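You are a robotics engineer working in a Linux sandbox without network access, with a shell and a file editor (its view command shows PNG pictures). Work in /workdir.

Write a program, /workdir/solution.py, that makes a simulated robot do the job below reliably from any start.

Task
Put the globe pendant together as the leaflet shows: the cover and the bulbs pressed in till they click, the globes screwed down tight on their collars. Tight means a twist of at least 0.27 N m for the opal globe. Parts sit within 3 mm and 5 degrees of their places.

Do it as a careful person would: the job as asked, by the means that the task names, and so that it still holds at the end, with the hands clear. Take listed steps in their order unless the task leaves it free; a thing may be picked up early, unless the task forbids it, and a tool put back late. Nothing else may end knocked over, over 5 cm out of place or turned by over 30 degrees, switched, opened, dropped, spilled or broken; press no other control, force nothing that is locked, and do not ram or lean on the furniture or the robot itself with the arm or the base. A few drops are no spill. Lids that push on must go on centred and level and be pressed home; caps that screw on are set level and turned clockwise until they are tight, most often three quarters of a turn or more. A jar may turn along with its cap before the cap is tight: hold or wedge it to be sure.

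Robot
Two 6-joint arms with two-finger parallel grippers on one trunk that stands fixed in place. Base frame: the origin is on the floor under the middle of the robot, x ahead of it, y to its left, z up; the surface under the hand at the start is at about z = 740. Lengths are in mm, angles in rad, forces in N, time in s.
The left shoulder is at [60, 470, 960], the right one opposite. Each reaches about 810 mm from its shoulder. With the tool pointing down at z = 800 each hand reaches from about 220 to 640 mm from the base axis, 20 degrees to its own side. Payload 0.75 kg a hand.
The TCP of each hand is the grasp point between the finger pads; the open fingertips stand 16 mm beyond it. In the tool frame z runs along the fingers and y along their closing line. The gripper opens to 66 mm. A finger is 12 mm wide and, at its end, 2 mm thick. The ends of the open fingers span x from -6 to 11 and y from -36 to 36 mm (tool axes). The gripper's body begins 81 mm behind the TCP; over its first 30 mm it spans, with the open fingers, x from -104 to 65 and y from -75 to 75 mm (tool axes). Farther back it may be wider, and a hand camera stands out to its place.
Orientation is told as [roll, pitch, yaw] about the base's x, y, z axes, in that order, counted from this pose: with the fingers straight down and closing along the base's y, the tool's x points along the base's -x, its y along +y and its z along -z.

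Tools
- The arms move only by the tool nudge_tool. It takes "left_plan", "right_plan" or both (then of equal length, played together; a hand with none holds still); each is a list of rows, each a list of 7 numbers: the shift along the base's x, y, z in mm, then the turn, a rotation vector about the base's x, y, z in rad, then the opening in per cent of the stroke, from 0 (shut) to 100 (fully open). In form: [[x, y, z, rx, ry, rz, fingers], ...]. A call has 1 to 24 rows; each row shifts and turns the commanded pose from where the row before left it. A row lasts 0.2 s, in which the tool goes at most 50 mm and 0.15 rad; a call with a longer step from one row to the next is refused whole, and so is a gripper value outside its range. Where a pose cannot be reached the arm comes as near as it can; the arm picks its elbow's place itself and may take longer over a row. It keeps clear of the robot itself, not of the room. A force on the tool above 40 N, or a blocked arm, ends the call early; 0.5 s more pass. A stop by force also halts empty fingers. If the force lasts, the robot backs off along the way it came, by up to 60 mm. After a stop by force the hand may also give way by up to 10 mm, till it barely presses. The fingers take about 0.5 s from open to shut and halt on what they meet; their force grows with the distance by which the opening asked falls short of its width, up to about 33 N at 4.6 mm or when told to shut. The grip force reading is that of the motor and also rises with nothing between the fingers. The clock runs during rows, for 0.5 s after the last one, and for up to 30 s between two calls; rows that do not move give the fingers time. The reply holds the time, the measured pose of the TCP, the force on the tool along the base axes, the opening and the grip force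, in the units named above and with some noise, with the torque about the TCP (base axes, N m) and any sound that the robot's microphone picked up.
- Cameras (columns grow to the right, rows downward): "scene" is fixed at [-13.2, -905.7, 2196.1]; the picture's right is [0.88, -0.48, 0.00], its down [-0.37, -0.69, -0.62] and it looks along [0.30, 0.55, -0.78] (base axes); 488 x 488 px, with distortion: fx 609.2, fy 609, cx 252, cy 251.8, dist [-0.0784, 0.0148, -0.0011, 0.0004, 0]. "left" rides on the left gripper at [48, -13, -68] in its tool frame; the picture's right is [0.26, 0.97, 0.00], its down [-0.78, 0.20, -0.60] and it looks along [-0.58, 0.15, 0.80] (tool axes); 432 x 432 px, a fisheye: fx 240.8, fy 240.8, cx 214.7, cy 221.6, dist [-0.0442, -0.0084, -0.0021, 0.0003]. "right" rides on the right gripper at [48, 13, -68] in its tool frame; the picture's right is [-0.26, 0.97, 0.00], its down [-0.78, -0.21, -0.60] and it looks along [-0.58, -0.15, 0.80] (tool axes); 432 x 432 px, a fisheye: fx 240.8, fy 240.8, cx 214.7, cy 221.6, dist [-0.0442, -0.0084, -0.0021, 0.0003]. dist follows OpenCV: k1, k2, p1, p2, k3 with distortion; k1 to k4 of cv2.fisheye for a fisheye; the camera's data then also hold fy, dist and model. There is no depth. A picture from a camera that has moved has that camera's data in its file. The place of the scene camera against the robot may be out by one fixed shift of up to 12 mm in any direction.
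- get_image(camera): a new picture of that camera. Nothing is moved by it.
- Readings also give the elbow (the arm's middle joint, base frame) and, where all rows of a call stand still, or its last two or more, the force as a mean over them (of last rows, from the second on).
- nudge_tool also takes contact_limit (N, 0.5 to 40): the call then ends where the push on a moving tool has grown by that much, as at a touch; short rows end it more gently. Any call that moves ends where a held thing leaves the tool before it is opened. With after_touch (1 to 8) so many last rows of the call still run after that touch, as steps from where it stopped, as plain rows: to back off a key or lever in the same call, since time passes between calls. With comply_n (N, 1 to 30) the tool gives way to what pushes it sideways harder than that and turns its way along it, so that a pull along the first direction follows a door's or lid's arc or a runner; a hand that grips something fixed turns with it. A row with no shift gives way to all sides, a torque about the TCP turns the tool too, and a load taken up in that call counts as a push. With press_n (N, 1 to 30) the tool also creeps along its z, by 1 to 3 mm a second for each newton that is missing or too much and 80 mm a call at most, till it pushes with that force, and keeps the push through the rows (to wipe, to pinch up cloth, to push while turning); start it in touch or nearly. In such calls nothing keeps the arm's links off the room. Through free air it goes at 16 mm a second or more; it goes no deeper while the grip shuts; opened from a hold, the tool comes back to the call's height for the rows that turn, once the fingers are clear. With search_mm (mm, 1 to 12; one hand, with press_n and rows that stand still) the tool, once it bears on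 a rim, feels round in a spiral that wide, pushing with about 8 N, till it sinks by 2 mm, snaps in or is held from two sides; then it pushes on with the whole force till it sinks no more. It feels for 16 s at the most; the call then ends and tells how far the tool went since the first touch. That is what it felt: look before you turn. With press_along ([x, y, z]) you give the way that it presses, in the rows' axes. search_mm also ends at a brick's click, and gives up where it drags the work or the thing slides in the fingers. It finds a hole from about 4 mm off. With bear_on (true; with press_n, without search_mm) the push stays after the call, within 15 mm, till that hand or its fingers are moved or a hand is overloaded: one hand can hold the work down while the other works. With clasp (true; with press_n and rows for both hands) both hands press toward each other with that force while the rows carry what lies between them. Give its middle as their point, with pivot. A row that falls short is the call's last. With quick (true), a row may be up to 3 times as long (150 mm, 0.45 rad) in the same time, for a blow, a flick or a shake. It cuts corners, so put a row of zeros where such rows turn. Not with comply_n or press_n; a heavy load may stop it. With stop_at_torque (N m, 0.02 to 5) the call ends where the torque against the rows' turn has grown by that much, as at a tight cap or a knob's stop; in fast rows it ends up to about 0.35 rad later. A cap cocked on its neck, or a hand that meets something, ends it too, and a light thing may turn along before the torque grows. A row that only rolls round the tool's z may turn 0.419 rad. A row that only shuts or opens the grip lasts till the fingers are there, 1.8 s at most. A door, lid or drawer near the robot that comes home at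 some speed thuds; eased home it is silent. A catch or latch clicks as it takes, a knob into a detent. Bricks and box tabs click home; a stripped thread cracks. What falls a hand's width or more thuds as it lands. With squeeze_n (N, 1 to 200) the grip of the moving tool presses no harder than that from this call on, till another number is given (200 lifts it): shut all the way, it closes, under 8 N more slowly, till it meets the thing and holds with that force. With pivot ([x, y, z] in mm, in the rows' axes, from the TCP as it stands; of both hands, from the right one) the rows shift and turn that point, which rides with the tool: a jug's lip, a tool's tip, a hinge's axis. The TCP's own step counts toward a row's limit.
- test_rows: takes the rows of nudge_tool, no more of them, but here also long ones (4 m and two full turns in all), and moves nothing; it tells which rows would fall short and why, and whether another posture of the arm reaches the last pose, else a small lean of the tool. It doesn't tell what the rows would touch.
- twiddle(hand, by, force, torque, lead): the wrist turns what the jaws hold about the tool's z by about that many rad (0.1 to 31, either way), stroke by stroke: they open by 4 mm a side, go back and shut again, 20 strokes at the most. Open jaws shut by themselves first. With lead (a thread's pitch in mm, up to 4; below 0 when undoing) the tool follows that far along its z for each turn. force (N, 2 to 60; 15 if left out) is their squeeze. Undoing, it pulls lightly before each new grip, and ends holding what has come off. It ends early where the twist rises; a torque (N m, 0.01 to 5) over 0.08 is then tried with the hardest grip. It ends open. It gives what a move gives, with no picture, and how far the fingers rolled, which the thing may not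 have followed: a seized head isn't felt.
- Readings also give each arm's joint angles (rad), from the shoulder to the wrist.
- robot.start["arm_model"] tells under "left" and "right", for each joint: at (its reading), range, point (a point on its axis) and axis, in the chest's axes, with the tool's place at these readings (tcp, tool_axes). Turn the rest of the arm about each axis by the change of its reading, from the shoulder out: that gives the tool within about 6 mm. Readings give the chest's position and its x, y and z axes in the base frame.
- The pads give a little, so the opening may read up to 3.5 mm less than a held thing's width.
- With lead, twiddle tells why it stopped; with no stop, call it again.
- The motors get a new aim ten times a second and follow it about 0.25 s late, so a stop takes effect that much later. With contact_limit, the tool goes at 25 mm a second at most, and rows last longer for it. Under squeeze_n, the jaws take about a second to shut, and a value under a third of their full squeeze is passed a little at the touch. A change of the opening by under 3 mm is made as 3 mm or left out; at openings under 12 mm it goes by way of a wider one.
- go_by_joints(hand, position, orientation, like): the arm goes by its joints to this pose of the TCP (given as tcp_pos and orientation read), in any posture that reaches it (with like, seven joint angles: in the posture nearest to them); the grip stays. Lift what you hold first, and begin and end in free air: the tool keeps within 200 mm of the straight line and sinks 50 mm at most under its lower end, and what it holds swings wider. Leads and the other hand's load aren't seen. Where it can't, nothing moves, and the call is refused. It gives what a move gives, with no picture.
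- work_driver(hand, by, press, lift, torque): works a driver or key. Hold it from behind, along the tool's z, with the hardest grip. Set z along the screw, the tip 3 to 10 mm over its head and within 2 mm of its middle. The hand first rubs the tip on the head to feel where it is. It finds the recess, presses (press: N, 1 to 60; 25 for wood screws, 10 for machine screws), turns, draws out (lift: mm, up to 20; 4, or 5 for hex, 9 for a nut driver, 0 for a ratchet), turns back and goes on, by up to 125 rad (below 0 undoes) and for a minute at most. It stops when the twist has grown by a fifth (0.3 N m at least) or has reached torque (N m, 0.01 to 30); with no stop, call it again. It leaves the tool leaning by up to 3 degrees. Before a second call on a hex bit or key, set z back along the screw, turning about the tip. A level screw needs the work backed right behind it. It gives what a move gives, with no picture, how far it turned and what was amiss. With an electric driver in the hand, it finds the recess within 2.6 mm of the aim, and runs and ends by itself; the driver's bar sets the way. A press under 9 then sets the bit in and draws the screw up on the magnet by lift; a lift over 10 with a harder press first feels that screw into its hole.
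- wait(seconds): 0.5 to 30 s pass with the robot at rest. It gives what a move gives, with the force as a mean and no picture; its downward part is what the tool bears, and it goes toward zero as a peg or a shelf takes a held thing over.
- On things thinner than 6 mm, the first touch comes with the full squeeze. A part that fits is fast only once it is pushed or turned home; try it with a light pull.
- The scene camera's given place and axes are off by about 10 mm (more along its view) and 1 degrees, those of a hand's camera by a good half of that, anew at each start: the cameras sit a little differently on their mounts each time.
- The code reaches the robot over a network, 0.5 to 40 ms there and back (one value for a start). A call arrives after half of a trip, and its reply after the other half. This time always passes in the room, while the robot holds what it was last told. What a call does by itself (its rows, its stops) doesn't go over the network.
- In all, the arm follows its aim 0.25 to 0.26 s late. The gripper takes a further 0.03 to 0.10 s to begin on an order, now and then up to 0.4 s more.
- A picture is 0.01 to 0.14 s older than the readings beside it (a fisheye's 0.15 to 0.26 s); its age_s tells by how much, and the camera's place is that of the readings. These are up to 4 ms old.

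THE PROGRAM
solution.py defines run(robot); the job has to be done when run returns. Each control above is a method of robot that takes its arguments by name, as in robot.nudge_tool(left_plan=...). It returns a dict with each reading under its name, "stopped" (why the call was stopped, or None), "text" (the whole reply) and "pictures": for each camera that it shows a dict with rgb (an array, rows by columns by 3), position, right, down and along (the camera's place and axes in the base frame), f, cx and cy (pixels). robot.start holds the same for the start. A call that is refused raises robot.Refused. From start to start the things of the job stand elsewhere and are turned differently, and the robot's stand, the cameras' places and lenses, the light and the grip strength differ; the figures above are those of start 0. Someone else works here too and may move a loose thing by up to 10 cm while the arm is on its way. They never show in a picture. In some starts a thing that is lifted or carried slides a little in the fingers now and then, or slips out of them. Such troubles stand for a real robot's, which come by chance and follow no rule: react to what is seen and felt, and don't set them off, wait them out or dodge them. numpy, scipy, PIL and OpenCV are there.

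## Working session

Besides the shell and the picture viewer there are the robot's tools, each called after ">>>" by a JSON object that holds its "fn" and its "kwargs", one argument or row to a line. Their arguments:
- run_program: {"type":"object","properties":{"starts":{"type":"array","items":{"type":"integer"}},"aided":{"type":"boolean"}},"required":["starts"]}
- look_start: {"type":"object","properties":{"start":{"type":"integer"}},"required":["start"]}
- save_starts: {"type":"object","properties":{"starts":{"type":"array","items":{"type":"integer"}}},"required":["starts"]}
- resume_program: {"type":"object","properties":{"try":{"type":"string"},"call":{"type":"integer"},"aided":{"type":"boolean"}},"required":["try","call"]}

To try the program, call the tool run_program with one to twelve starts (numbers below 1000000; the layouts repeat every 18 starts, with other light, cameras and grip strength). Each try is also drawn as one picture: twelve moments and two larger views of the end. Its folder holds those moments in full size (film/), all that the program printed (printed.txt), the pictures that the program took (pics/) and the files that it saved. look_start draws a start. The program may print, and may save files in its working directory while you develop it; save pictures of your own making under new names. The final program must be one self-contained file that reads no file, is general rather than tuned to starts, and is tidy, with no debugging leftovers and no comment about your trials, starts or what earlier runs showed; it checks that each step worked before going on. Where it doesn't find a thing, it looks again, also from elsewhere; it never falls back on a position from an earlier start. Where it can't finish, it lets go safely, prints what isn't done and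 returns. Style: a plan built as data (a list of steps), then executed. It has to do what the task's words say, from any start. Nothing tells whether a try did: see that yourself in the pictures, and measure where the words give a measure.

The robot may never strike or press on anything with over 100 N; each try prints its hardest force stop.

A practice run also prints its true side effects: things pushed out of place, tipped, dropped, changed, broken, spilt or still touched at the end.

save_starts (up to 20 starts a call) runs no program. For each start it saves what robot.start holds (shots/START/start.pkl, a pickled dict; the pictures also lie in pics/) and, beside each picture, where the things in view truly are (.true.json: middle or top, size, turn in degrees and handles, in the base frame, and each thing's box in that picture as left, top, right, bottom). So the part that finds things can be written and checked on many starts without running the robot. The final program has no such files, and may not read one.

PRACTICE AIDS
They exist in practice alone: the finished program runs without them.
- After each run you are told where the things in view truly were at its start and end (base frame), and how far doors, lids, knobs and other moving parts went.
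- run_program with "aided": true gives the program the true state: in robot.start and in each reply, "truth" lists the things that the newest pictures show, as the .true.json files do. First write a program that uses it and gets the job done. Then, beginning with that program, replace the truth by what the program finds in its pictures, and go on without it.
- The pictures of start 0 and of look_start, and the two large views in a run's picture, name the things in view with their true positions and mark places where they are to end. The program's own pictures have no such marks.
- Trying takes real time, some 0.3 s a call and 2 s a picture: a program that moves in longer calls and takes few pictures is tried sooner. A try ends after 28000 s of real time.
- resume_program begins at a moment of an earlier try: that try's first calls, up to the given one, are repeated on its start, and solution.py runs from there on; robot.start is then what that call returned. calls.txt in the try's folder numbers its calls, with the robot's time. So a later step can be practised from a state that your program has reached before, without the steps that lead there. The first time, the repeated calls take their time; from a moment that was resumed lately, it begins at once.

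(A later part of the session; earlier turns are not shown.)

```bash
cd /workdir; cat src/d_arm.py src/e_find.py src/f_world.py
```

```text
# -------------------------------------------------------------------------------------------------------- arms

STROKE = 66.0
TIP = np.array([3.0, 0, 10])
MOUNTS = {"left": frame([47.7, -12.7, -67.2], turn([-0.5438, -0.4183, 1.2641])),
          "right": frame([47.7, 12.7, -67.2], turn([-0.4485, -0.5822, 1.7592]))}


class Arm:
    """One arm, driven by where its tool truly is.

    errors holds the joints' offsets, the shoulder's shift, and the camera's shift and turn on its mount.
    Each joint's command leads the joint by its lag (friction holds it back by up to its play), by its sag under
    the arm's weight, and by the strain with which it exerts a load.
    """
    STIFFNESS = np.array([43, 265, 227, 78, 37, 10.4])
    PLAY = np.array([2.5, 11.5, 7.0, 3.0, 2.5, 2.5]) / 1000

    def __init__(self, robot, hand):
        self.robot, self.hand, self.side = robot, hand, SIDE[hand]
        self.chain = Chain(np.add(robot.start["chest position"], robot.start["arm_model"][hand]["point"][1]))
        self.table_colour = table_colour(robot.start["pictures"][hand])
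        self.errors = np.zeros(15)
        self.play, self.lag, self.strain = self.PLAY, np.zeros(6), np.zeros(6)
        self.opening, self.held, self.way_out, self.heard = STROKE, None, [], ""
        self.read(robot.start)

    def read(self, reply):
        axes = Rotation.from_euler("xyz", reply[self.hand + "_orientation"]).as_matrix() @ tool_axes(0)
        coarse = np.delete(reply[self.hand + "_joint angles"], 2) * [-self.side, 1, 1, -self.side, 1, -self.side]
        fine = self.chain.joints(frame(reply[self.hand + "_tcp_pos"], axes))
        self.q = fine if np.abs(fine - coarse).max() < 0.1 else coarse
        self.width = reply[self.hand + "_width"]
        self.force = np.array(reply[self.hand + "_force"])  # dev
        self.moment = np.array(reply[self.hand + "_moment"])

    def call(self, name, **arguments):
        try:
            return getattr(self.robot, name)(**arguments)
        except self.robot.Refused as refusal:
            raise Setback(f"{name} was refused: {refusal}") from refusal

    def look(self):
        self.read(self.call("wait", seconds=0.5))
        return View(self.call("get_image", camera=self.hand)["pictures"][self.hand], self)

    def pose_at(self, q, errors=None):
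        errors = self.errors if errors is None else errors
        return shifted(self.chain.pose(q + errors[:6]), errors[6:9])

    def mount(self):
        return varied(MOUNTS[self.hand], self.errors[9:])

    @property
    def pose(self):
        return self.pose_at(self.q)

    def joints(self, pose):
        return self.chain.joints(shifted(pose, -self.errors[6:9])) - self.errors[:6]

    def jacobian(self, q, point):
        """How a point of the tool shifts, and the tool turns, with each joint."""
        elbow, wrist, axes, tool = self.chain.links(q + self.errors[:6])
        pivots = np.array([self.chain.shoulder, self.chain.shoulder, elbow, wrist, wrist, wrist])
        return np.vstack([np.cross(axes, apply(tool, point) - pivots).T, axes.T])

    def bend(self, q, force, point):
        """How far the commands must lead the soft joints to exert a force at a point of the tool."""
        return self.jacobian(q, point)[:3].T @ force / 1000 / self.STIFFNESS

    def sag(self, q):
        elbow = -5 * Chain.UPPER * np.sin(q[1] + Chain.KINK) * np.eye(6)[1] / 1000 / self.STIFFNESS
        return elbow + self.bend(q, 9.6 * UP, [0, 0, 13.5 - Chain.HAND])

    def nudge(self, rows, **options):
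        reply = self.call("nudge_tool", **{self.hand + "_plan": [[*row, 100 * self.opening / STROKE] for row in rows]},
                          **options)
        self.read(reply)
        self.heard += str(reply.get("heard") or "")
        if reply["stopped"]:
            self.lag, self.strain = np.zeros(6), np.zeros(6)
            raise Setback(f"the {self.hand} arm was stopped: {reply['stopped']}")

    def follow(self, path, speed=190.0, force=np.zeros(3), point=TIP):
        """Go through joint angles that lie close together, easing in and out; end with a force on the point."""
        path = np.array([self.q, *path])
        poses = self.chain.pose(path)
        legs = [max(apart(a, b), 1e-6) for a, b in zip(poses, poses[1:])]
        way = np.r_[0, np.cumsum(np.maximum(legs, 130 * np.abs(np.diff(path, axis=0)).max(1)))]
        strain = self.bend(path[-1], force, point)
        winding = apart(*self.chain.pose(self.q + [self.strain, strain]))
        strides = np.zeros(0)
        while strides.sum() < way[-1] + 0.5 * winding:
            k = np.arange(len(strides) + 1)
            strides = np.minimum(0.2 * speed, np.minimum(10 + 12 * k, 3 + 8 * k[::-1] ** 1.5))
        shares = np.r_[0, np.cumsum(strides)] / strides.sum()
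        steps = np.stack([np.interp(shares * way[-1], way, joint) for joint in path.T], 1)
        aims = [self.q + self.sag(self.q) + self.lag * self.play + self.strain]
        for before, step, share in zip(steps, steps[1:], shares[1:]):
            self.lag = np.where(np.abs(step - before) > 0.0004, np.sign(step - before), self.lag)
            aims.append(step + self.sag(step) + self.lag * self.play + (1 - share) * self.strain + share * strain)
        poses = self.chain.pose(np.array(aims))
        rows = [[*(b - a)[:3, 3], *turn_of(b @ inverse(a))] for a, b in zip(poses, poses[1:])]
        for part in np.array_split(rows, -(-len(rows) // 24)):
            self.nudge(part.tolist())
        self.strain = strain + (path[-1] - self.q) * force.any()

    def track(self, *poses):
        """Joint angles along straight lines through poses of the tool."""
        steps = []
        for a, b in zip(poses, poses[1:]):
            count = int(apart(a, b) / 10) + 1
            steps += [between(a, b, (k + 1) / count) for k in range(count)]
        return self.joints(np.array(steps))

    def glide(self, *poses, **manner):
        return self.follow(self.track(self.pose, *poses), **manner)

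    def miss(self, goal, point=TIP):
        return np.r_[apply(goal, point) - apply(self.pose, point), turn_of(goal @ inverse(self.pose))]

    def settle(self, goal, point=TIP, across=0.35, height=1.5, lean=0.7 * DEG):
        """Creep up on a pose, where it can without turning the two heavy joints back."""
        allowed, weights = np.array([across, across, height, lean, lean, lean]), np.array([2, 2, 1, 1, 1, 1])
        boost, unmet = np.zeros(6), np.zeros(3)
        for _ in range(8):
            miss = self.miss(goal, point) / allowed
            if np.abs(miss).max() < 1:
                break
            slopes = self.jacobian(self.q, point) / allowed[:, None]
            onward = self.lag * [0, 1, 1, 0, 0, 0]
            bounds = np.where(onward > 0, 0, -1.0), np.where(onward < 0, 0, 1.0)
            system = np.vstack([slopes * weights[:, None], np.diag([120, 40, 40, 10, 10, 10])])
            step = lsq_linear(system, np.r_[miss * weights, np.zeros(6)], bounds, method="bvls").x
            if np.abs(slopes @ step - miss).max() > 0.85:
                step = self.joints(goal) - self.q
            before, lag, aim = self.q, self.lag, self.q + step + boost * (boost * step > 0)
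            self.follow([aim], 60)
            turned_back = (lag * self.lag < 0) & (np.abs(aim - self.q) < 1.5 * self.PLAY + 0.003)
            self.play = np.clip(self.play + 0.2 * turned_back * (aim - self.q) * self.lag,
                                0.5 * self.PLAY, self.PLAY + 0.005)
            stuck = (np.abs(step) > 0.001) & ((self.q - before) * np.sign(step) < 0.0007)
            boost = np.where(stuck, 0.25 * np.sign(step) * self.play, 0)
            unmet += self.miss(self.pose_at(before + step), point)[:3]
            if norm(unmet) > 12:
                break
        mark("settle", _, self.miss(goal, point), allowed, self.q, self.play)  # dev

    def grip(self, opening):
        self.opening = float(np.clip(opening, 0, STROKE))
        self.nudge([[0] * 6])

    def feel_about(self, reach):
        """Rub what is held round on a rim till it sinks in."""
        self.nudge([[0] * 6] * 2, press_n=8, search_mm=reach, press_along=[0, 0, -1])
        self.lag, self.strain = np.zeros(6), self.bend(self.q, -8 * UP, TIP)
# ---------------------------------------------------------------------------------------------- finding things

CELL, CORNER, CELLS = 2.5, np.array([140.0, -720.0]), (290, 590)


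def table_grid(height):
    """Points over the whole table, rows along x and columns along y."""
    return np.dstack([np.moveaxis(np.indices(CELLS), 0, -1) * CELL + CORNER, np.full(CELLS, TABLE + height)])


def mean_over(image, reach, region):
    """Each cell's mean over a region round it, given as a test of the offsets x and y."""
    count = int(reach / CELL) + 1
    kernel = np.float32(region(*np.mgrid[-count:count + 1, -count:count + 1] * CELL))
    return cv2.filter2D(np.float32(image), -1, kernel / kernel.sum())


def ring_mean(image, inner, outer):
    return mean_over(image, outer, lambda x, y: (np.hypot(x, y) >= inner) & (np.hypot(x, y) <= outer))


def peaks(score, least, spacing):
    tops = (score >= cv2.dilate(score, np.ones((spacing, spacing), np.uint8))) & (score > least)
    kept = []
    for cell in sorted(map(tuple, np.argwhere(tops)), key=lambda cell: -score[cell]):
        if all(norm(np.subtract(cell, other)) > spacing / 2 for other in kept):
            kept.append(cell)
    return kept


def doubts(across, height, tilt_by=0.0, spin_by=0.0):
    return np.array([across, across, height, tilt_by * DEG, tilt_by * DEG, spin_by * DEG])


def spot_collars(view):
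    grid = table_grid(9)
    brass = view.sample(view.maps["brass"] * view.clear, view.project(grid))
    score = ring_mean(brass, 13, 19) - np.maximum(0.7 * ring_mean(brass, 0, 6), ring_mean(brass, 26, 31))
    for cell in peaks(score, 0.35, 13)[:10]:
        yield Fit([view], collar_outline, frame(grid[cell] - 4.5 * UP), doubts(30, 30), (3, 2, 1.5))


def spot_globes(view):
    depth = cv2.distanceTransform(np.uint8(view.maps["white"] * view.clear > 0.5), cv2.DIST_L2, 5)
    for cell in peaks(depth, 6, 13)[:40]:
        guess = view.at_height(cell[::-1], TABLE + FOOT["globe"])
        radius = view.focal[0] * 30 / norm(guess - view.eye)
        if 0.55 < depth[cell] / radius < 1.3 and radius > 10:
            yield Fit([view], globe_outline, frame(guess), doubts(40, 40), (int(radius / 2), 4, 2, 1.5))


class Sighting:
    """What one picture tells of a thing: its pose before the camera, and how firmly the edges hold it there."""

    def __init__(self, kind, view, fit):
        self.kind, self.view, self.pose = kind, view, inverse(view.pose) @ fit.pose
        root = np.linalg.qr(np.vstack([fit.equations * (20 / fit.hits) ** 0.25, np.diag([2.5] + [0] * 7)]), "r")
        self.firmness, self.rest = root[1:7, 1:7] @ np.kron(np.eye(2), view.pose[:3, :3]), root[1:7, 7]

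    @property
    def place(self):
        return (self.view.pose @ self.pose)[:3, 3]


def sightings_in(view):
    found = []
    for kind, spot in (("collar", spot_collars), ("globe", spot_globes)):
        for fit in spot(view):
            if (fit.support > 0.7 and fit.seen > 0.7 and abs(fit.place[2] - TABLE - FOOT[kind]) < 70
                    and all(norm(fit.place - other.place) > 25 for other in found)):
                found.append(Sighting(kind, view, fit))
    return found


def clusters(sightings, radius):
    groups, rest = [], list(sightings)
    while rest:
        places, kinds = np.array([s.place for s in rest]), np.array([s.kind for s in rest])
        close = (norm((places - places[:, None])[..., :2]) < radius) & (kinds == kinds[:, None])
        groups.append([s for s, member in zip(rest, close[close.sum(1).argmax()]) if member])
        rest = [s for s in rest if s not in groups[-1]]
    return groups


def calibrate_mount(arm, views):
    """Find how the camera sits on the hand from how it sees the open fingers."""
    nominal = MOUNTS[arm.hand]
    views = [view.altered(pose=nominal, clear=view.lens, maps={"dark": ramp(view.maps["dark"], 0, 0.25)})
             for view in views if view.arm is arm]
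    best = max((Fit(views, lambda eye: fingers_outline(eye, views[0].width), frame([0, y, z]), doubts(8, 8, 0.4, 0.4),
                    (25, 12, 6, 3, 2)) for y, z in product((-7, 0, 7), repeat=2)), key=lambda fit: fit.support)
    if best.support < 0.6:
        raise Setback(f"the {arm.hand} camera does not show the fingers")
    mount = inverse(best.pose) @ nominal
    arm.errors[9:] = np.r_[(mount - nominal)[:3, 3], turn_of(mount @ inverse(nominal))]


def calibrate_joints(arms, views, groups):
    """Find the errors of both arms with which the sightings of each thing agree."""
    sightings = [s for group in groups for s in group]
    group_of = np.repeat(np.arange(len(groups)), [len(group) for group in groups])
    seen, firmness, rest, q = (np.array(column) for column in
                               zip(*[(s.pose, s.firmness, s.rest, s.view.q) for s in sightings]))
    owners = [np.array([s.view.arm is arm for s in sightings]) for arm in arms]
    heights = np.array([TABLE + FOOT.get(group[0].kind, 0) for group in groups])
    leeway = np.array([1.5 if group[0].kind == "globe" else 0.3 for group in groups])
    usual = np.tile(np.r_[np.array([1, 0.5, 0.5, 2.5, 1.5, 3]) * DEG, 4.5, 4.5, 3], 2)
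    first = np.array([[*np.median([s.place for s in group], 0), bearing((group[0].view.pose @ group[0].pose)[:, 0])]
                      for group in groups])

    def misfit(x):
        things, expected = x[18:].reshape(-1, 4), np.zeros_like(seen)
        poses = frame(things[:, :3], rot(2, things[:, 3]))[group_of]
        for arm, own, errors in zip(arms, owners, (x[:18] * usual).reshape(2, 9)):
            expected[own] = inverse(arm.pose_at(q[own], errors) @ arm.mount()) @ poses[own]
        twist = expected @ inverse(seen)
        off = np.column_stack([(expected - seen)[:, :3, 3],
                               (twist[:, [2, 0, 1], [1, 2, 0]] - twist[:, [1, 2, 0], [2, 0, 1]]) / 2])
        return np.r_[(np.einsum("nij,nj->ni", firmness, off) + rest).ravel(), (things[:, 2] - heights) / leeway,
                     things[:, 3] - first[:, 3], np.repeat(x[:18] / 4, 16)]

    guess = np.r_[np.ravel([arm.errors[:9] for arm in arms]) / usual, first.ravel()]
    for loss, scale in (("soft_l1", 2.0), ("cauchy", 2.0)):
        guess = least_squares(misfit, guess, loss=loss, f_scale=scale, x_scale="jac", max_nfev=40).x
    for arm, errors in zip(arms, (guess[:18] * usual).reshape(2, 9)):
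        arm.errors[:9] = errors
    for view in views:
        view.locate()
    note("bundle", len(seen), np.median(norm(misfit(guess)[:6 * len(seen)].reshape(-1, 6))).round(2))  # dev
    return [Thing(group[0].kind, frame(x[:3], rot(2, x[3]))) for group, x in zip(groups, guess[18:].reshape(-1, 4))]
def from_above(views, height, image_of):
    """The pictures laid over each other as a map of the table, sharp for what lies at this height."""
    coarse, total, weights = cv2.resize(table_grid(height), None, fx=0.2, fy=0.2), 0, 1e-6
    for view in views:
        fine = cv2.resize(np.float32(np.dstack([view.project(coarse), 300 / norm(coarse - view.eye)])), CELLS[::-1])
        weight = np.atleast_3d(view.sample(view.clear, fine[..., :2]) * fine[..., 2] ** 2)
        total, weights = total + weight * np.atleast_3d(view.sample(image_of(view), fine[..., :2])), weights + weight
    return np.squeeze(total / weights)


def slab_score(image, solid, spin):
    """How much an oblong of the solid's size stands out from its surroundings."""
    (a, b), c, s = solid[3:5], np.cos(spin), np.sin(spin)

    def band(low, high):
        return mean_over(image, np.hypot(a, b) + 20, lambda x, y: np.abs(
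            np.maximum(np.abs(c * x + s * y) - a, np.abs(c * y - s * x) - b) - (low + high) / 2) < (high - low) / 2)

    return np.minimum(band(-a, 0), band(-12, 0)) - band(4, 16)


def find_slabs(views):
    """The canopy, then the holders."""
    image, slabs = from_above(views, 16, lambda view: view.maps["brass"]), []
    grid, spins = table_grid(0), np.arange(0, 180, 6) * DEG
    for kind in ("canopy", "globe holder", "bulb holder"):
        scores = np.dstack([slab_score(image, SOLIDS[kind][0], spin) for spin in spins])
        fits = [Fit(views, OUTLINES[kind], frame(grid[cell], rot(2, spins[scores[cell].argmax()])),
                    doubts(10, 0, 0, 5), (8, 4, 2), lambda pose: Solids([Thing(kind, pose)]))
                for cell in peaks(scores.max(2), 0.15, 15)[:4]]
        best = max(fits, key=lambda fit: fit.sure, default=None)
        if best and best.sure > 0.35:
            slabs.append(Thing(kind, best.pose))
        elif kind == "canopy":
            raise Setback("the canopy was not found")
    return slabs


def fit_thing(thing, others, views, doubt, reaches=(6, 3, 2), outline=None):
    """Fit a thing's outline, leaving out what it or other things hide."""
    others = [other for other in others if other is not thing]
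    return Fit(views, outline or OUTLINES[thing.kind], thing.pose, doubt, reaches,
               lambda pose: Solids([*others, Thing(thing.kind, pose)]))


def calibrate(arms, views):
    """First by the round parts, which show in single pictures, then by these and the slabs together."""
    for arm in arms:
        calibrate_mount(arm, views)
    for view in views:
        view.locate()
    sightings = [sighting for view in views for sighting in sightings_in(view)]
    for radius in (35, 20):
        groups = [group for group in clusters(sightings, radius) if len(group) > 1]
        if len(groups) < 3:
            raise Setback("too few parts were seen")
        things = calibrate_joints(arms, views, groups)
    things += find_slabs(views)
    for _ in range(2):
        groups = []
        for thing in things:
            fits = [(view, fit_thing(thing, things, [view], doubts(5, 5, 0.5, 0.5), (8, 4, 2, 1.5)))
                    for view in views if norm(view.eye - thing.place) < 600]
            groups.append([Sighting(thing.kind, view, fit) for view, fit in fits if fit.sure > 0.5])
        things = calibrate_joints(arms, views, [group for group in groups if group])


def likely_places(views, kind, solids):
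    """Where the map of the table shows a patch of about the part's size and colour."""
    heights = {"globe": (34, 48), "collar": (9, 25), "cover": (16, 34), "bulb": range(10, 60, 8)}[kind]
    scores = []
    for height in heights:
        if kind == "bulb":
            image = from_above(views, height, lambda view: np.dstack([view.colour, view.maps["thing"]]))
            core = ring_mean(image, 0, 5)
            score = 1.5 * core[..., 3] ** 3 * norm(core - ring_mean(image, 10, 15))
        elif kind == "collar":
            image = from_above(views, height, lambda view: view.maps["brass"])
            score = ring_mean(image, 13, 19) - ring_mean(image, 25, 30)
        else:
            material, size = {"globe": ("white", 28), "cover": ("dark", 20)}[kind]
            image = from_above(views, height, lambda view: view.maps[material])
            score = ring_mean(image, 0, size) - 1.5 * ring_mean(image, size + 10, size + 18)
        likely = score >= min(0.15, score.max())
        score[likely] *= solids.gap(table_grid(height)[likely]) > 5
        scores.append(score)
    scores = np.dstack(scores)
    return [np.r_[CORNER + np.multiply(cell, CELL), TABLE + heights[scores[cell].argmax()]]
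            for cell in peaks(scores.max(2), 0.15, 9)[:16 if kind == "bulb" else 8]]


# The ways in which a part can lie: its axes and the height of its middle.
RESTS = {"cover": [(np.eye(3), 10), (rot(0, np.pi / 2), 18), (rot(1, np.pi / 2), 23)], "collar": [(np.eye(3), 4.5)],
         "bulb": [(np.eye(3), 21), (rot(0, np.pi / 2), 7.5)], "globe": [(np.eye(3), 34)]}
SEATS = {"cover": np.array([[0, 0, 26.0]]), "collar": SOCKETS - 12.5 * UP, "bulb": SOCKETS + 12 * UP,
         "globe": SOCKETS + 26 * UP}


class World:
    """What is known of the table: the canopy and the parts fitted to it, the holders and the loose parts."""

    def __init__(self):
        self.canopy, self.holders, self.loose, self.fitted = None, [], [], []
        self.bare, self.usable = np.zeros(CELLS), np.zeros(CELLS)

    def seat(self, kind, number):
        return self.canopy.pose @ frame(SEATS[kind][number])

    def vacant(self, kind):
        return [number for number in range(len(SEATS[kind])) if (kind, number) not in self.fitted]

    def things(self, but=None):
        fitted = [Thing(kind, self.seat(kind, number)) for kind, number in self.fitted if (kind, number) != but]
        return [thing for thing in [self.canopy, *self.holders, *self.loose, *fitted] if thing and thing is not but]

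    def ground(self, place, but=None, radius=3.0):
        """The height of what a foot of this radius would stand on under the place."""
        heights = np.arange(TABLE, max(place[2], TABLE + 1), 0.5)
        points = arc(place * [1, 1, 0], *square_to(UP), radius) + heights[:, None, None] * UP
        return heights[Solids(self.things(but)).gap(points).min(1) < 0.25].max(initial=TABLE)

    def at_rest(self, part, pose):
        """A part's measured pose, set upright and onto its ground if it nearly is so."""
        if tilt(pose) > 7 * DEG:
            return pose
        pose = frame(pose[:3, 3], swing(pose[:3, 2], UP) @ pose[:3, :3])
        foot = pose[:3, 3] - FOOT[part.kind] * UP
        drop = min((foot[2] - self.ground(foot + 4 * UP, part, radius) for radius in (1, 5, 14)), key=abs)
        return shifted(pose, -drop * UP) if abs(drop) < 3 else pose

    def read(self, views):
        canopy, *self.holders = find_slabs(views)
        if self.canopy and canopy.pose[:, 0] @ self.canopy.pose[:, 0] < 0:
            canopy.pose = canopy.pose @ frame(axes=rot(2, np.pi))
        self.canopy, self.loose = canopy, []
        self.bare = from_above(views, 0, lambda view: view.maps["table"])
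        groups = clusters([sighting for view in views for sighting in sightings_in(view)], 18)
        for kind in ("globe", "cover", "collar", "bulb"):
            if self.vacant(kind):
                places = [np.median([s.place for s in group], 0) for group in groups if group[0].kind == kind]
                self.find_parts(views, kind, places + likely_places(views, kind, Solids(self.things())))
        explained = np.array([Solids(self.things()).gap(rows) < 25 for rows in np.split(table_grid(10), 10)])
        self.usable = CELL * cv2.distanceTransform(np.uint8((self.bare > 0.5) | np.vstack(explained)), cv2.DIST_L2, 5)

    def has_changed(self, view, place, also=()):
        """Whether a picture shows something round a place where the table should be bare."""
        grid = table_grid(0)
        points = grid[(norm((grid - place)[..., :2]) < 75) & (self.bare > 0.85)]
        points = points[view.sees(points) & (view.shows("thing", points) > 0.7)] if len(points) else points
        return len(points) and np.sum(~Solids([*self.things(), *also]).hides(points, view.eye, 6)) * CELL ** 2 > 250

    def ways_to_lie(self, kind, place):
        ground, poses = self.ground(place), []
        for number, (axes, height) in enumerate(RESTS[kind]):
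            for spin in np.arange(0, 180 if kind == "cover" else 360 if number else 1, 22.5) * DEG:
                poses.append(frame([*place[:2], ground + height], rot(2, spin) @ axes))
        return poses

    def find_parts(self, views, kind, places):
        doubt = doubts(8, 4, *{"cover": (2, 15), "collar": (3, 0), "bulb": (3, 12), "globe": (0, 0)}[kind])
        choices = [self.ways_to_lie(kind, place) for place in places]
        choices += [[shifted(self.seat(kind, n), rise * UP) for rise in (0, 6, 12)] for n in self.vacant(kind)]
        fits = []
        for poses in choices:
            place = poses[0][:3, 3]
            near = sorted((view for view in views if view.sees(place)), key=lambda view: norm(view.eye - place))
            if kind != "cover":
                near = [view for view in near if view.shows("dark", arc(place, *square_to(UP), 15)).mean() < 0.5]
            if len(near) > 1:
                rough = max((Fit(near[:4], OUTLINES[kind], pose, doubt, (6, 3, 2)) for pose in poses),
                            key=lambda fit: fit.sure)
                fit = fit_thing(Thing(kind, rough.pose), self.things(), near[:7], doubt, (4, 2, 1.5))
                around = (arc(fit.place, *square_to(UP), 55)[:, :2] - CORNER) / CELL
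                fit.sure *= 0.7 + 0.3 * ramp(View.sample(self.bare, around[:, ::-1]).mean(), 0.1, 0.35)
                fits.append(fit)
        self.spare = getattr(self, "spare", {}) | {kind: []}  # dev
        for fit in sorted(fits, key=lambda fit: -fit.sure):
            core = apply(fit.pose, np.outer([-10, 0, 10, 18] if kind == "bulb" else [0], UP))
            if fit.sure > 0.4 and Solids(self.things()).gap(core).min() > 0.5:
                if sum(part.kind == kind for part in self.loose) < len(self.vacant(kind)):
                    self.loose.append(Thing(kind, self.at_rest(Thing(kind, fit.pose), fit.pose), fit.sure))
                else:  # dev
                    self.spare[kind].append((round(float(fit.sure), 2), fit.place.round().tolist()))  # dev
```

```bash
cd /workdir; cat src/g_close.py src/h_plan.py
```

```text
# ------------------------------------------------------------------------------------------ parts from close by

def evidence(view, solids, material, points):
    """What a picture shows at some points, and whether it can see them."""
    return view.shows(material, points), view.sees(points) & ~solids.hides(points, view.eye)


def orient_bulb(pose, views, solids):
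    """Which end has the white band, where the chips run, and which way the flat base stands; and how clear that is."""
    def contrast(material, first, second):
        total = 0.0
        for view in views:
            values, seen = evidence(view, solids, material, apply(pose, [*first, *second]))
            total += np.mean(np.subtract(*np.split(values, 2)) * np.logical_and(*np.split(seen, 2)))
        return total

    if tilt(pose) > 45 * DEG and contrast("plain", [15 * UP, 17 * UP], [-7 * UP, -9 * UP]) > 0:
        pose = pose @ frame(8 * UP, rot(0, np.pi))
    angles, wave = np.arange(0, 360, 5) * DEG, 0
    for view, z in product(views, CHIPS):
        outs = rot(2, angles)[..., 0]
        points = apply(pose, 7.6 * outs + z * UP)
        values, seen = evidence(view, solids, "warm", points)
        square = ramp(np.sum(outs @ pose[:3, :3].T * unit(view.eye - points), 1), 0.2, 0.45)
        wave += np.sum(ramp(values, 1.1, 2.2) * seen * square * np.exp(4j * angles))
    pose = pose @ frame(axes=rot(2, np.angle(wave) / 4))
    ends = np.array([[x, 0, z] for x in (-4.7, 4.7) for z in (-20.3, -19, -17.5)])
    lead = contrast("plain", ends, ends[:, [1, 0, 2]])
    return pose @ frame(axes=rot(2, (lead < 0) * np.pi / 2)), abs(lead) / 0.5


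def orient_globe(pose, views, solids):
    """Where on a globe the pictures agree on brass that is not just background; and how clear that is."""
    heights = np.linspace(-1, 1, 1500)
    ways = rot(2, 2.39996 * np.arange(1500))[..., 0] * np.sqrt(1 - heights[:, None] ** 2) + np.outer(heights, UP)
    centre, votes = pose[:3, 3], np.zeros(len(ways))
    for view in views:
        eye, points = view.eye - centre, centre + 34.3 * ways
        warmth, seen = evidence(view, solids, "warm", points)
        across = ways - np.outer(ways @ unit(eye), unit(eye))
        unlike = sum(np.abs(view.shows(m, points) - view.shows(m, centre + 42 * unit(across))) for m in ("warm", "shine"))
        vote = np.where(norm(np.cross(unit(points - view.eye), eye)) < 30, 3 * ramp(warmth, 0.75, 1.15) - 2,
                        (1.5 + 1.5 * ramp(unlike, 0.2, 0.6)) * ramp(warmth, 0.45, 0.85) - 2)
        votes += vote * seen * beside_globe(33 * ways, eye) * 150 / norm(eye)
    angles = np.arccos(np.clip(ways @ ways.T, -1, 1)) / DEG
    score = (ramp(angles, 27, 22) * (0.3 + 0.7 * ramp(angles, 10, 16))) @ votes
    air_under_it = min(solids.gap(centre - 27 * UP), centre[2] - 27 - TABLE)
    score[0] += 5 + np.clip(15 * (air_under_it - 3.3), -60, 60)
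    score[1:][heights[1:] < -0.55] = -np.inf  # at rest a globe stands on its neck or lies on its side
    best = score.argmax()
    return frame(centre, axes_along(-ways[best])), (score[best] - score[angles[best] > 30].max()) / 5


def study(part, things, views):
    """A bulb's or globe's whole pose from several pictures, and how clear it is: 1 is clear enough."""
    doubt = doubts(4, 2, 3, 10) if part.kind == "bulb" else doubts(4, 3)
    fits = [(view, fit_thing(part, things, [view], doubt, (12, 6, 3, 2))) for view in views]
    fits = [(view, fit) for view, fit in fits if fit.sure > 0.3]
    if not fits:
        raise Setback(f"a {part.kind} is no longer where it was")
    place = np.average([fit.place for _, fit in fits], 0, [norm(view.eye - fit.place) ** -3 for view, fit in fits])
    views = [view.altered(pose=shifted(view.pose, place - fit.place)) for view, fit in fits]
    others = [thing for thing in things if thing is not part]
    pose = fit_thing(Thing(part.kind, frame(place, part.pose[:3, :3])), others, views, doubt).pose
    pose, clearness = {"bulb": orient_bulb, "globe": orient_globe}[part.kind](pose, views, Solids(others))
    fit = fit_thing(Thing(part.kind, pose), others, views, doubts(2, 2, 6, 6), (4, 3, 2), DETAILS[part.kind])
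    study.fit = fit  # dev
    return fit.pose, clearness
# ---------------------------------------------------------------------------------------------- planning moves

# place: where the part is held. points: where in the tool that place may lie. lean: how the tool best leans when
# fitting it. rise: how far over its seat it hangs clear of it.
Hold = namedtuple("Hold", "place points lean rise")
HOLDS = {"cover": Hold(2 * UP, [TIP], 45 * DEG, 14), "collar": Hold(0 * UP, [(4, 0, 12)], 15 * DEG, 17),
         "bulb": Hold(9 * UP, [TIP], 30 * DEG, 9),
         "globe": Hold(0 * UP, [(2, 0, 4), (4, 0, 10), (7, 0, 12.5)], 40 * DEG, 41)}
Visit = namedtuple("Visit", "cost pose opening way_out")
Move = namedtuple("Move", "cost arm part pick put goal")
HEADINGS = np.arange(0, 360, 10) * DEG
LEAST_GAP, PICK_RISE = 2.5, 12


def moved_to(visit, pose):
    return visit._replace(pose=pose, way_out=[shifted(pose, (stop - visit.pose)[:3, 3]) for stop in visit.way_out])


def lean_of(pose):
    return np.arctan2(-pose[..., 2, 0], -pose[..., 2, 2])


def awkwardness(arm, q):
    """How badly a posture suits fine work; infinite where the arm cannot take it."""
    cost = (4 * ramp(q[..., 2], 0.9, 0.38) ** 2 + 3 * ramp(q[..., 4], 0.6, 0.2) + ramp(q[..., 4], 1.6, 2.0)
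            + 0.4 * np.abs(q[..., 3]) + 0.2 * np.abs(q[..., 5]) + ramp(q[..., 1], 1.1, 1.2))
    return np.where(arm.chain.within(q), cost, np.inf)


class Room:
    """How much room an arm, and what it holds, has among the things on the table."""

    def __init__(self, arm, things):
        self.arm, self.solids = arm, Solids(things)

    def gap(self, centres, radii):
        return (np.minimum(self.solids.gap(centres), centres[..., 2] - TABLE) - radii).min(-1)

    def hand_gap(self, q, width):
        balls = hand_balls(round(width))
        elbow, wrist, _, tool = self.arm.chain.links(q + self.arm.errors[:6])
        centres = np.concatenate([apply(tool, balls[:, :3]), np.linspace(wrist, elbow, 8, axis=-2)[..., 1:5, :]], -2)
        centres[..., :len(balls), 2] += 7 * (balls[:, 2] > 3)  # the fingertips may come close to what is under them
        return self.gap(centres + self.arm.errors[6:9], np.r_[balls[:, 3], [35] * 4])

    def held_gap(self, q, held):
        balls = part_balls(held.kind)
        return self.gap(apply(self.arm.pose_at(q) @ held.pose, balls[:, :3]), balls[:, 3])

    def visit(self, pose, width, held=None, rise=0.0):
        """The best way to and from a pose: straight up a little, then off at a slant. None if there is no room."""
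        q = self.arm.joints(pose)
        if not self.arm.chain.within(q):
            return None
        upward = unit(UP - pose[2, 1] * pose[:3, 1])
        above = shifted(pose, (rise + 12) * upward)
        climb = self.arm.joints(np.linspace(pose, above, 3))
        if not self.arm.chain.within(climb).all():
            return None
        closed = self.hand_gap(climb, width).min()
        if closed < LEAST_GAP:
            return None
        for opening in np.minimum(width + np.array([16, 11, 7]), STROKE):
            least = min(closed, self.hand_gap(climb, opening).min())
            if least > (opening - width) / 2:
                break
        visits = []
        for slant in (0, 0.5, -0.5, 1.0, -1.0) if least > LEAST_GAP else ():
            end = shifted(above, 65 * turn(slant * pose[:3, 1]) @ upward)
            path = self.arm.joints(np.linspace(above, end, 6))
            if self.arm.chain.within(path).all():
                gaps = self.hand_gap(path, opening)
                if held:
                    gaps = np.minimum(gaps, self.held_gap(path, held) + 4)
                gap = min(least, (gaps - np.linspace(0, 5, 6)).min())
                if gap > LEAST_GAP:
                    cost = awkwardness(self.arm, q) + 5 * ramp(gap, 9, 2) ** 2 + ramp(gaps[-1], 25, 0)
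                    visits.append(Visit(cost, pose, opening, [above, end]))
                    if gap == least and gaps[-1] > 25:
                        break
        return min(visits, key=lambda visit: visit.cost, default=None)

    def route(self, goal, width, held=None):
        """Joint angles from here to the goal, with the arm raised on the way as much as it must be."""
        start, best = self.arm.q, (-np.inf, None)
        for lift, fold in [(0, 0), *product((0.1, 0.2, 0.32, 0.45, 0.6), (0, 0.6, 1.1))]:
            raised = np.clip(np.array([start, goal]) + lift * np.array([0, -1, fold, 0, 0, 0]), Chain.LOW, Chain.HIGH)
            path = np.vstack([np.linspace(a, b, int(np.abs(b - a).max() / 0.03) + 2)[1:]
                              for a, b in zip([start, *raised], [*raised, goal])])
            gaps = self.hand_gap(path, width)
            if held:
                gaps = np.minimum(gaps, self.held_gap(path, held))
            places = self.arm.pose_at(path)[:, :3, 3]
            wanted = np.minimum(28, np.minimum(*(gaps[k] - 3 + 0.25 * norm(places - places[k]) for k in (0, -1))))
            best = max(best, ((gaps - wanted).min(), path), key=lambda pair: pair[0])
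            if best[0] >= 0:
                break
        if best[0] < -15:
            raise Setback(f"the {self.arm.hand} arm has no clear way")
        return best[1]


def grips_on(part):
    """Poses of the tool that hold a part, each with the width that it spans and a cost of its own."""
    if part.kind == "cover":
        lines = [(side * part.pose[:3, k], width, 0) for k, width in enumerate(WIDTHS["cover"]) for side in (1, -1)
                 if abs(part.pose[2, k]) < 0.5]
    else:
        width, level = WIDTHS[part.kind][0], rot(2, HEADINGS)[:, 1]
        lines = [(way, width, 0) for way in level if part.kind == "globe" or abs(way @ part.axis) < 0.06]
        if part.kind == "globe":
            lines += [(unit(way + slope * UP), width, 3) for way, slope in product(level, (-0.3, 0.3))]
        elif tilt(part.pose) > 3 * DEG:
            lines += [(side * turn(roll * part.axis) @ unit(np.cross(UP, part.axis)), width, 8 * abs(roll))
                      for side, roll in product((1, -1), (0, 0.3, -0.3))]
    hold, balls = HOLDS[part.kind], part_balls(part.kind)
    floor = (apply(part.pose, balls[:, :3])[:, 2] - balls[:, 3]).min() + 1.5
    grips = []
    for (way, width, cost), (rank, point) in product(lines, enumerate(hold.points)):
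        down = unit(way[2] * way - UP)
        axes = np.column_stack([np.cross(way, down), way, down]) @ rot(1, np.arange(-60, 51, 5) * DEG)
        poses = pinned(apply(part.pose, hold.place), axes, point)
        tips = apply(poses, [p for side in (1, -1) for p in finger_section(15.7, width + 10, side)])
        poses[:, 2, 3] += np.maximum(floor - tips[..., 2].min(1), 0)
        grips += [(pose, width, cost + 2 * rank + 0.5 * abs(lean_of(pose))) for pose in poses]
    return grips


def can_pick(arms, part, things):
    poses, widths, _ = zip(*grips_on(part))
    for arm in arms:
        room, cost = Room(arm, things), awkwardness(arm, arm.joints(np.array(poses)))
        for k in np.argsort(cost)[:np.isfinite(cost).sum()]:
            visit = room.visit(poses[k], widths[k], Thing(part.kind, inverse(poses[k]) @ part.pose), PICK_RISE)
            if visit and visit.cost < 7:
                return True
    return False


def plan_move(arms, world, part, goals, surcharges, fitting):
    """The easiest way to carry a part to one of the goals with one grip, or None. A part in hand keeps its grip."""
    holder, best = next((arm for arm in arms if arm.held), None), None
    arms, grips = ([holder], [(holder.pose, holder.width + 2, 0)]) if holder else (arms, grips_on(part))
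    for arm in arms if grips and len(goals) else ():
        picks, widths, costs = (np.array(column) for column in zip(*grips))
        ease = costs + awkwardness(arm, arm.joints(picks))
        kept = np.argsort(ease)[:min(np.isfinite(ease).sum(), 150000 // len(goals))]
        picks, widths, costs, ease = picks[kept], widths[kept], costs[kept], ease[kept]
        puts = np.array(goals) @ inverse(part.pose) @ picks[:, None]
        extra = np.array(surcharges) + np.where(np.abs(puts[..., 2, 1]) < 0.33, 6 * np.abs(puts[..., 2, 1]), np.inf)
        off_lean = np.abs(lean_of(puts) - HOLDS[part.kind].lean)
        extra += np.where(lean_of(puts) > -0.2, 3 * off_lean, np.inf) if fitting else off_lean
        room, visits = Room(arm, world.things(part)), {}

        def visit(pose, k, rise):
            key = np.round(pose * [30, 30, 30, 0.5]).astype(int).tobytes()
            if key not in visits:
                visits[key] = room.visit(pose, widths[k], Thing(part.kind, inverse(picks[k]) @ part.pose), rise)
            return visits[key]

        least = ease[:, None] + extra + awkwardness(arm, arm.joints(puts))
        for k, g in zip(*np.unravel_index(np.argsort(least, axis=None), least.shape)):
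            if least[k, g] >= (best.cost - 0.3 if best else np.inf) or len(visits) > (300 if best else 1200):
                break
            pick = Visit(0, picks[k], 0, []) if holder else visit(picks[k], k, PICK_RISE)
            if pick and (put := visit(puts[k, g], k, HOLDS[part.kind].rise if fitting else PICK_RISE)):
                cost = costs[k] + extra[k, g] + pick.cost + put.cost
                if not best or cost < best.cost:
                    best = Move(cost, arm, part, pick, put, goals[g])
    return best


def plan_fitting(arms, world, part, seat):
    spins = (0, np.pi) if part.kind in ("cover", "bulb") else HEADINGS - bearing(seat[:, 0])
    return plan_move(arms, world, part, seat @ frame(axes=rot(2, spins)), np.zeros(len(spins)), True)


def in_the_way(arms, world, part, seat):
    """The loose parts that keep the hand from taking this one straight to the seat."""
    cleared = copy(world)
    cleared.loose = []
    if move := plan_fitting(arms, cleared, part, seat):
        for other, visit in product(world.loose, (move.put, move.pick)):
            path = move.arm.track(visit.pose, *visit.way_out)
            if other is not part and Room(move.arm, [other]).hand_gap(path, visit.opening).min() < 2 * LEAST_GAP:
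                yield other


def free_places(arms, world, part, seat):
    """Bare places on the table and their costs: best those with room round them from which the seat is reached."""
    grid, usable = table_grid(0)[::4, ::4].reshape(-1, 3), world.usable[::4, ::4].ravel()
    gap = np.minimum(Solids(world.things(part)).gap(grid + 10 * UP, 100), usable)
    reach = np.max([norm((grid - arm.chain.shoulder)[:, :2]) for arm in arms], 0)
    cost = 4 * ramp(gap, 90, 35) ** 2 + np.maximum(reach - 540, 0) / 40 + np.abs(grid[:, 0] - 330) / 100
    cost[gap < 38], places, handy = np.inf, [], []
    while np.isfinite(cost.min()) and len(places) < (6 if seat is None else 16) and len(handy) < 3:
        place = grid[cost.argmin()]
        places.append((place, cost.min()))
        cost[norm(grid - place) < 45] = np.inf
        if seat is not None:
            later, moved = copy(world), Thing(part.kind, frame(place + FOOT[part.kind] * UP, seat[:3, :3]))
            later.loose = [other for other in world.loose if other is not part]
            if onward := plan_fitting(arms, later, moved, seat):
                handy.append((place, places[-1][1] + onward.cost))
    return handy or places[:6]


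def plan_parking(arms, world, part, upright=True, seat=None):
    """Set a part on a free place: upright and best turned as its seat is, or else lying with its top outward."""
    wanted = 0 if upright else 80 * DEG if part.kind == "globe" else 90 * DEG
    axes = turn((wanted - tilt(part.pose)) * unit(np.cross(UP, part.axis))) @ part.pose[:3, :3]
    balls = part_balls(part.kind)
    height = (balls[:, 3] - balls[:, :3] @ axes[2]).max()
    if not upright:
        off = np.abs(wrap(HEADINGS + bearing(axes[:, 2]))) / 3
    elif part.kind in ("cover", "bulb"):
        off = np.abs(wrap(HEADINGS + bearing(axes[:, 0]) - bearing(world.canopy.pose[:, 0]), np.pi))
    else:
        off = 0 * HEADINGS
    pairs = list(product(free_places(arms, world, part, seat), zip(HEADINGS, 3 * ramp(off, 0.15, 0.8))))
    return plan_move(arms, world, part,
                     [frame(place + height * UP, rot(2, spin) @ axes) for (place, _), (spin, _) in pairs],
                     [first + second for (_, first), (_, second) in pairs], False)


def plan_vantage(arms, world, place, distance, lean, shunned=()):
    """An arm and a visit from which its camera sees a place past the fingertips, from another side than before."""
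    headings, leans, distances = np.reshape(
        np.meshgrid(HEADINGS, np.arange(-10, 61, 10) * DEG, distance + np.array([0, 30, 70])), (3, -1))
    axes = tool_axes(headings, leans)
    poses = frame(place + 5 * axes[..., 0] - distances[:, None] * axes[..., 2], axes)
    extra = 6 * np.abs(leans - lean) + (distances - distance) / 30
    for eye in shunned:
        extra += 4 * ramp(np.abs(wrap(headings - bearing(place - eye))), 60 * DEG, 0)
    others = Solids([thing for thing in world.things() if norm(thing.place - place) > 3])
    best = (np.inf, None, None)
    for arm in arms:
        room, least = Room(arm, world.things()), extra + awkwardness(arm, arm.joints(poses))
        for k in np.argsort(least):
            if least[k] >= best[0]:
                break
            if room.hand_gap(arm.joints(poses[k]), STROKE) > 12 and (visit := room.visit(poses[k], STROKE)):
                hidden = others.hides(place + np.outer([-17, -8, 0, 10], UP), (poses[k] @ arm.mount())[:3, 3])
                best = min(best, (visit.cost + extra[k] + 3 * hidden.sum(), arm, visit), key=lambda b: b[0])
    return best[1:]


def plan_pull(arm, world, way):
    """The visits at which an arm takes the inner stem on its side and, having drawn the canopy, lets it go."""
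    stem = max(apply(world.canopy.pose, [[-60, 0, 45], [60, 0, 45]]), key=lambda place: arm.side * place[1])
    poses = pinned(stem, tool_axes(*np.reshape(np.meshgrid(HEADINGS, np.arange(40, 71, 5) * DEG), (2, -1))), TIP)
    cost = awkwardness(arm, arm.joints(poses))
    rooms = [Room(arm, [*world.things(), Thing("canopy", shifted(world.canopy.pose, by))][1:]) for by in (0, way)]
    for k in np.argsort(cost)[:np.isfinite(cost).sum()]:
        visits = [room.visit(shifted(poses[k], by), 26) for room, by in zip(rooms, (0, way))]
        if all(visits) and max(visit.cost for visit in visits) < cost[k] + 3:
            return visits
    return None


def plan_strokes(arms, world, number):
    """The arm, lean and first and last heading with which the fingers can turn a globe farthest in one go."""
    centre, best = world.seat("globe", number)[:3, 3] + 2 * UP, (0, None)
    for arm, lean in product(arms, np.arange(0, 66, 5) * DEG):
        room = Room(arm, world.things(("globe", number)))
        headings = bearing(centre - arm.chain.shoulder) + np.arange(140, -141, -4) * DEG
        q = arm.joints(pinned(centre, tool_axes(headings, lean), HOLDS["globe"].points[0]))
        fine = arm.chain.within(q) & (q[:, 2] > 0.52) & (q[:, 4] > 0.3)
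        if fine.any():
            fine[fine] = room.hand_gap(q[fine], STROKE) > 7
        ends = np.flatnonzero(np.diff(np.r_[0, fine, 0]))
        for first, last in zip(headings[ends[::2]], headings[ends[1::2] - 1]):
            if first - last > best[0]:
                ways = [room.visit(pinned(centre, tool_axes(heading, lean), HOLDS["globe"].points[0]), 60)
                        for heading in (first, (first + last) / 2)]
                if any(ways):
                    best = (first - last, (arm, lean, first, last, ways[0] or ways[1]))
    return best[1] if best[0] > 15 * DEG else None
```

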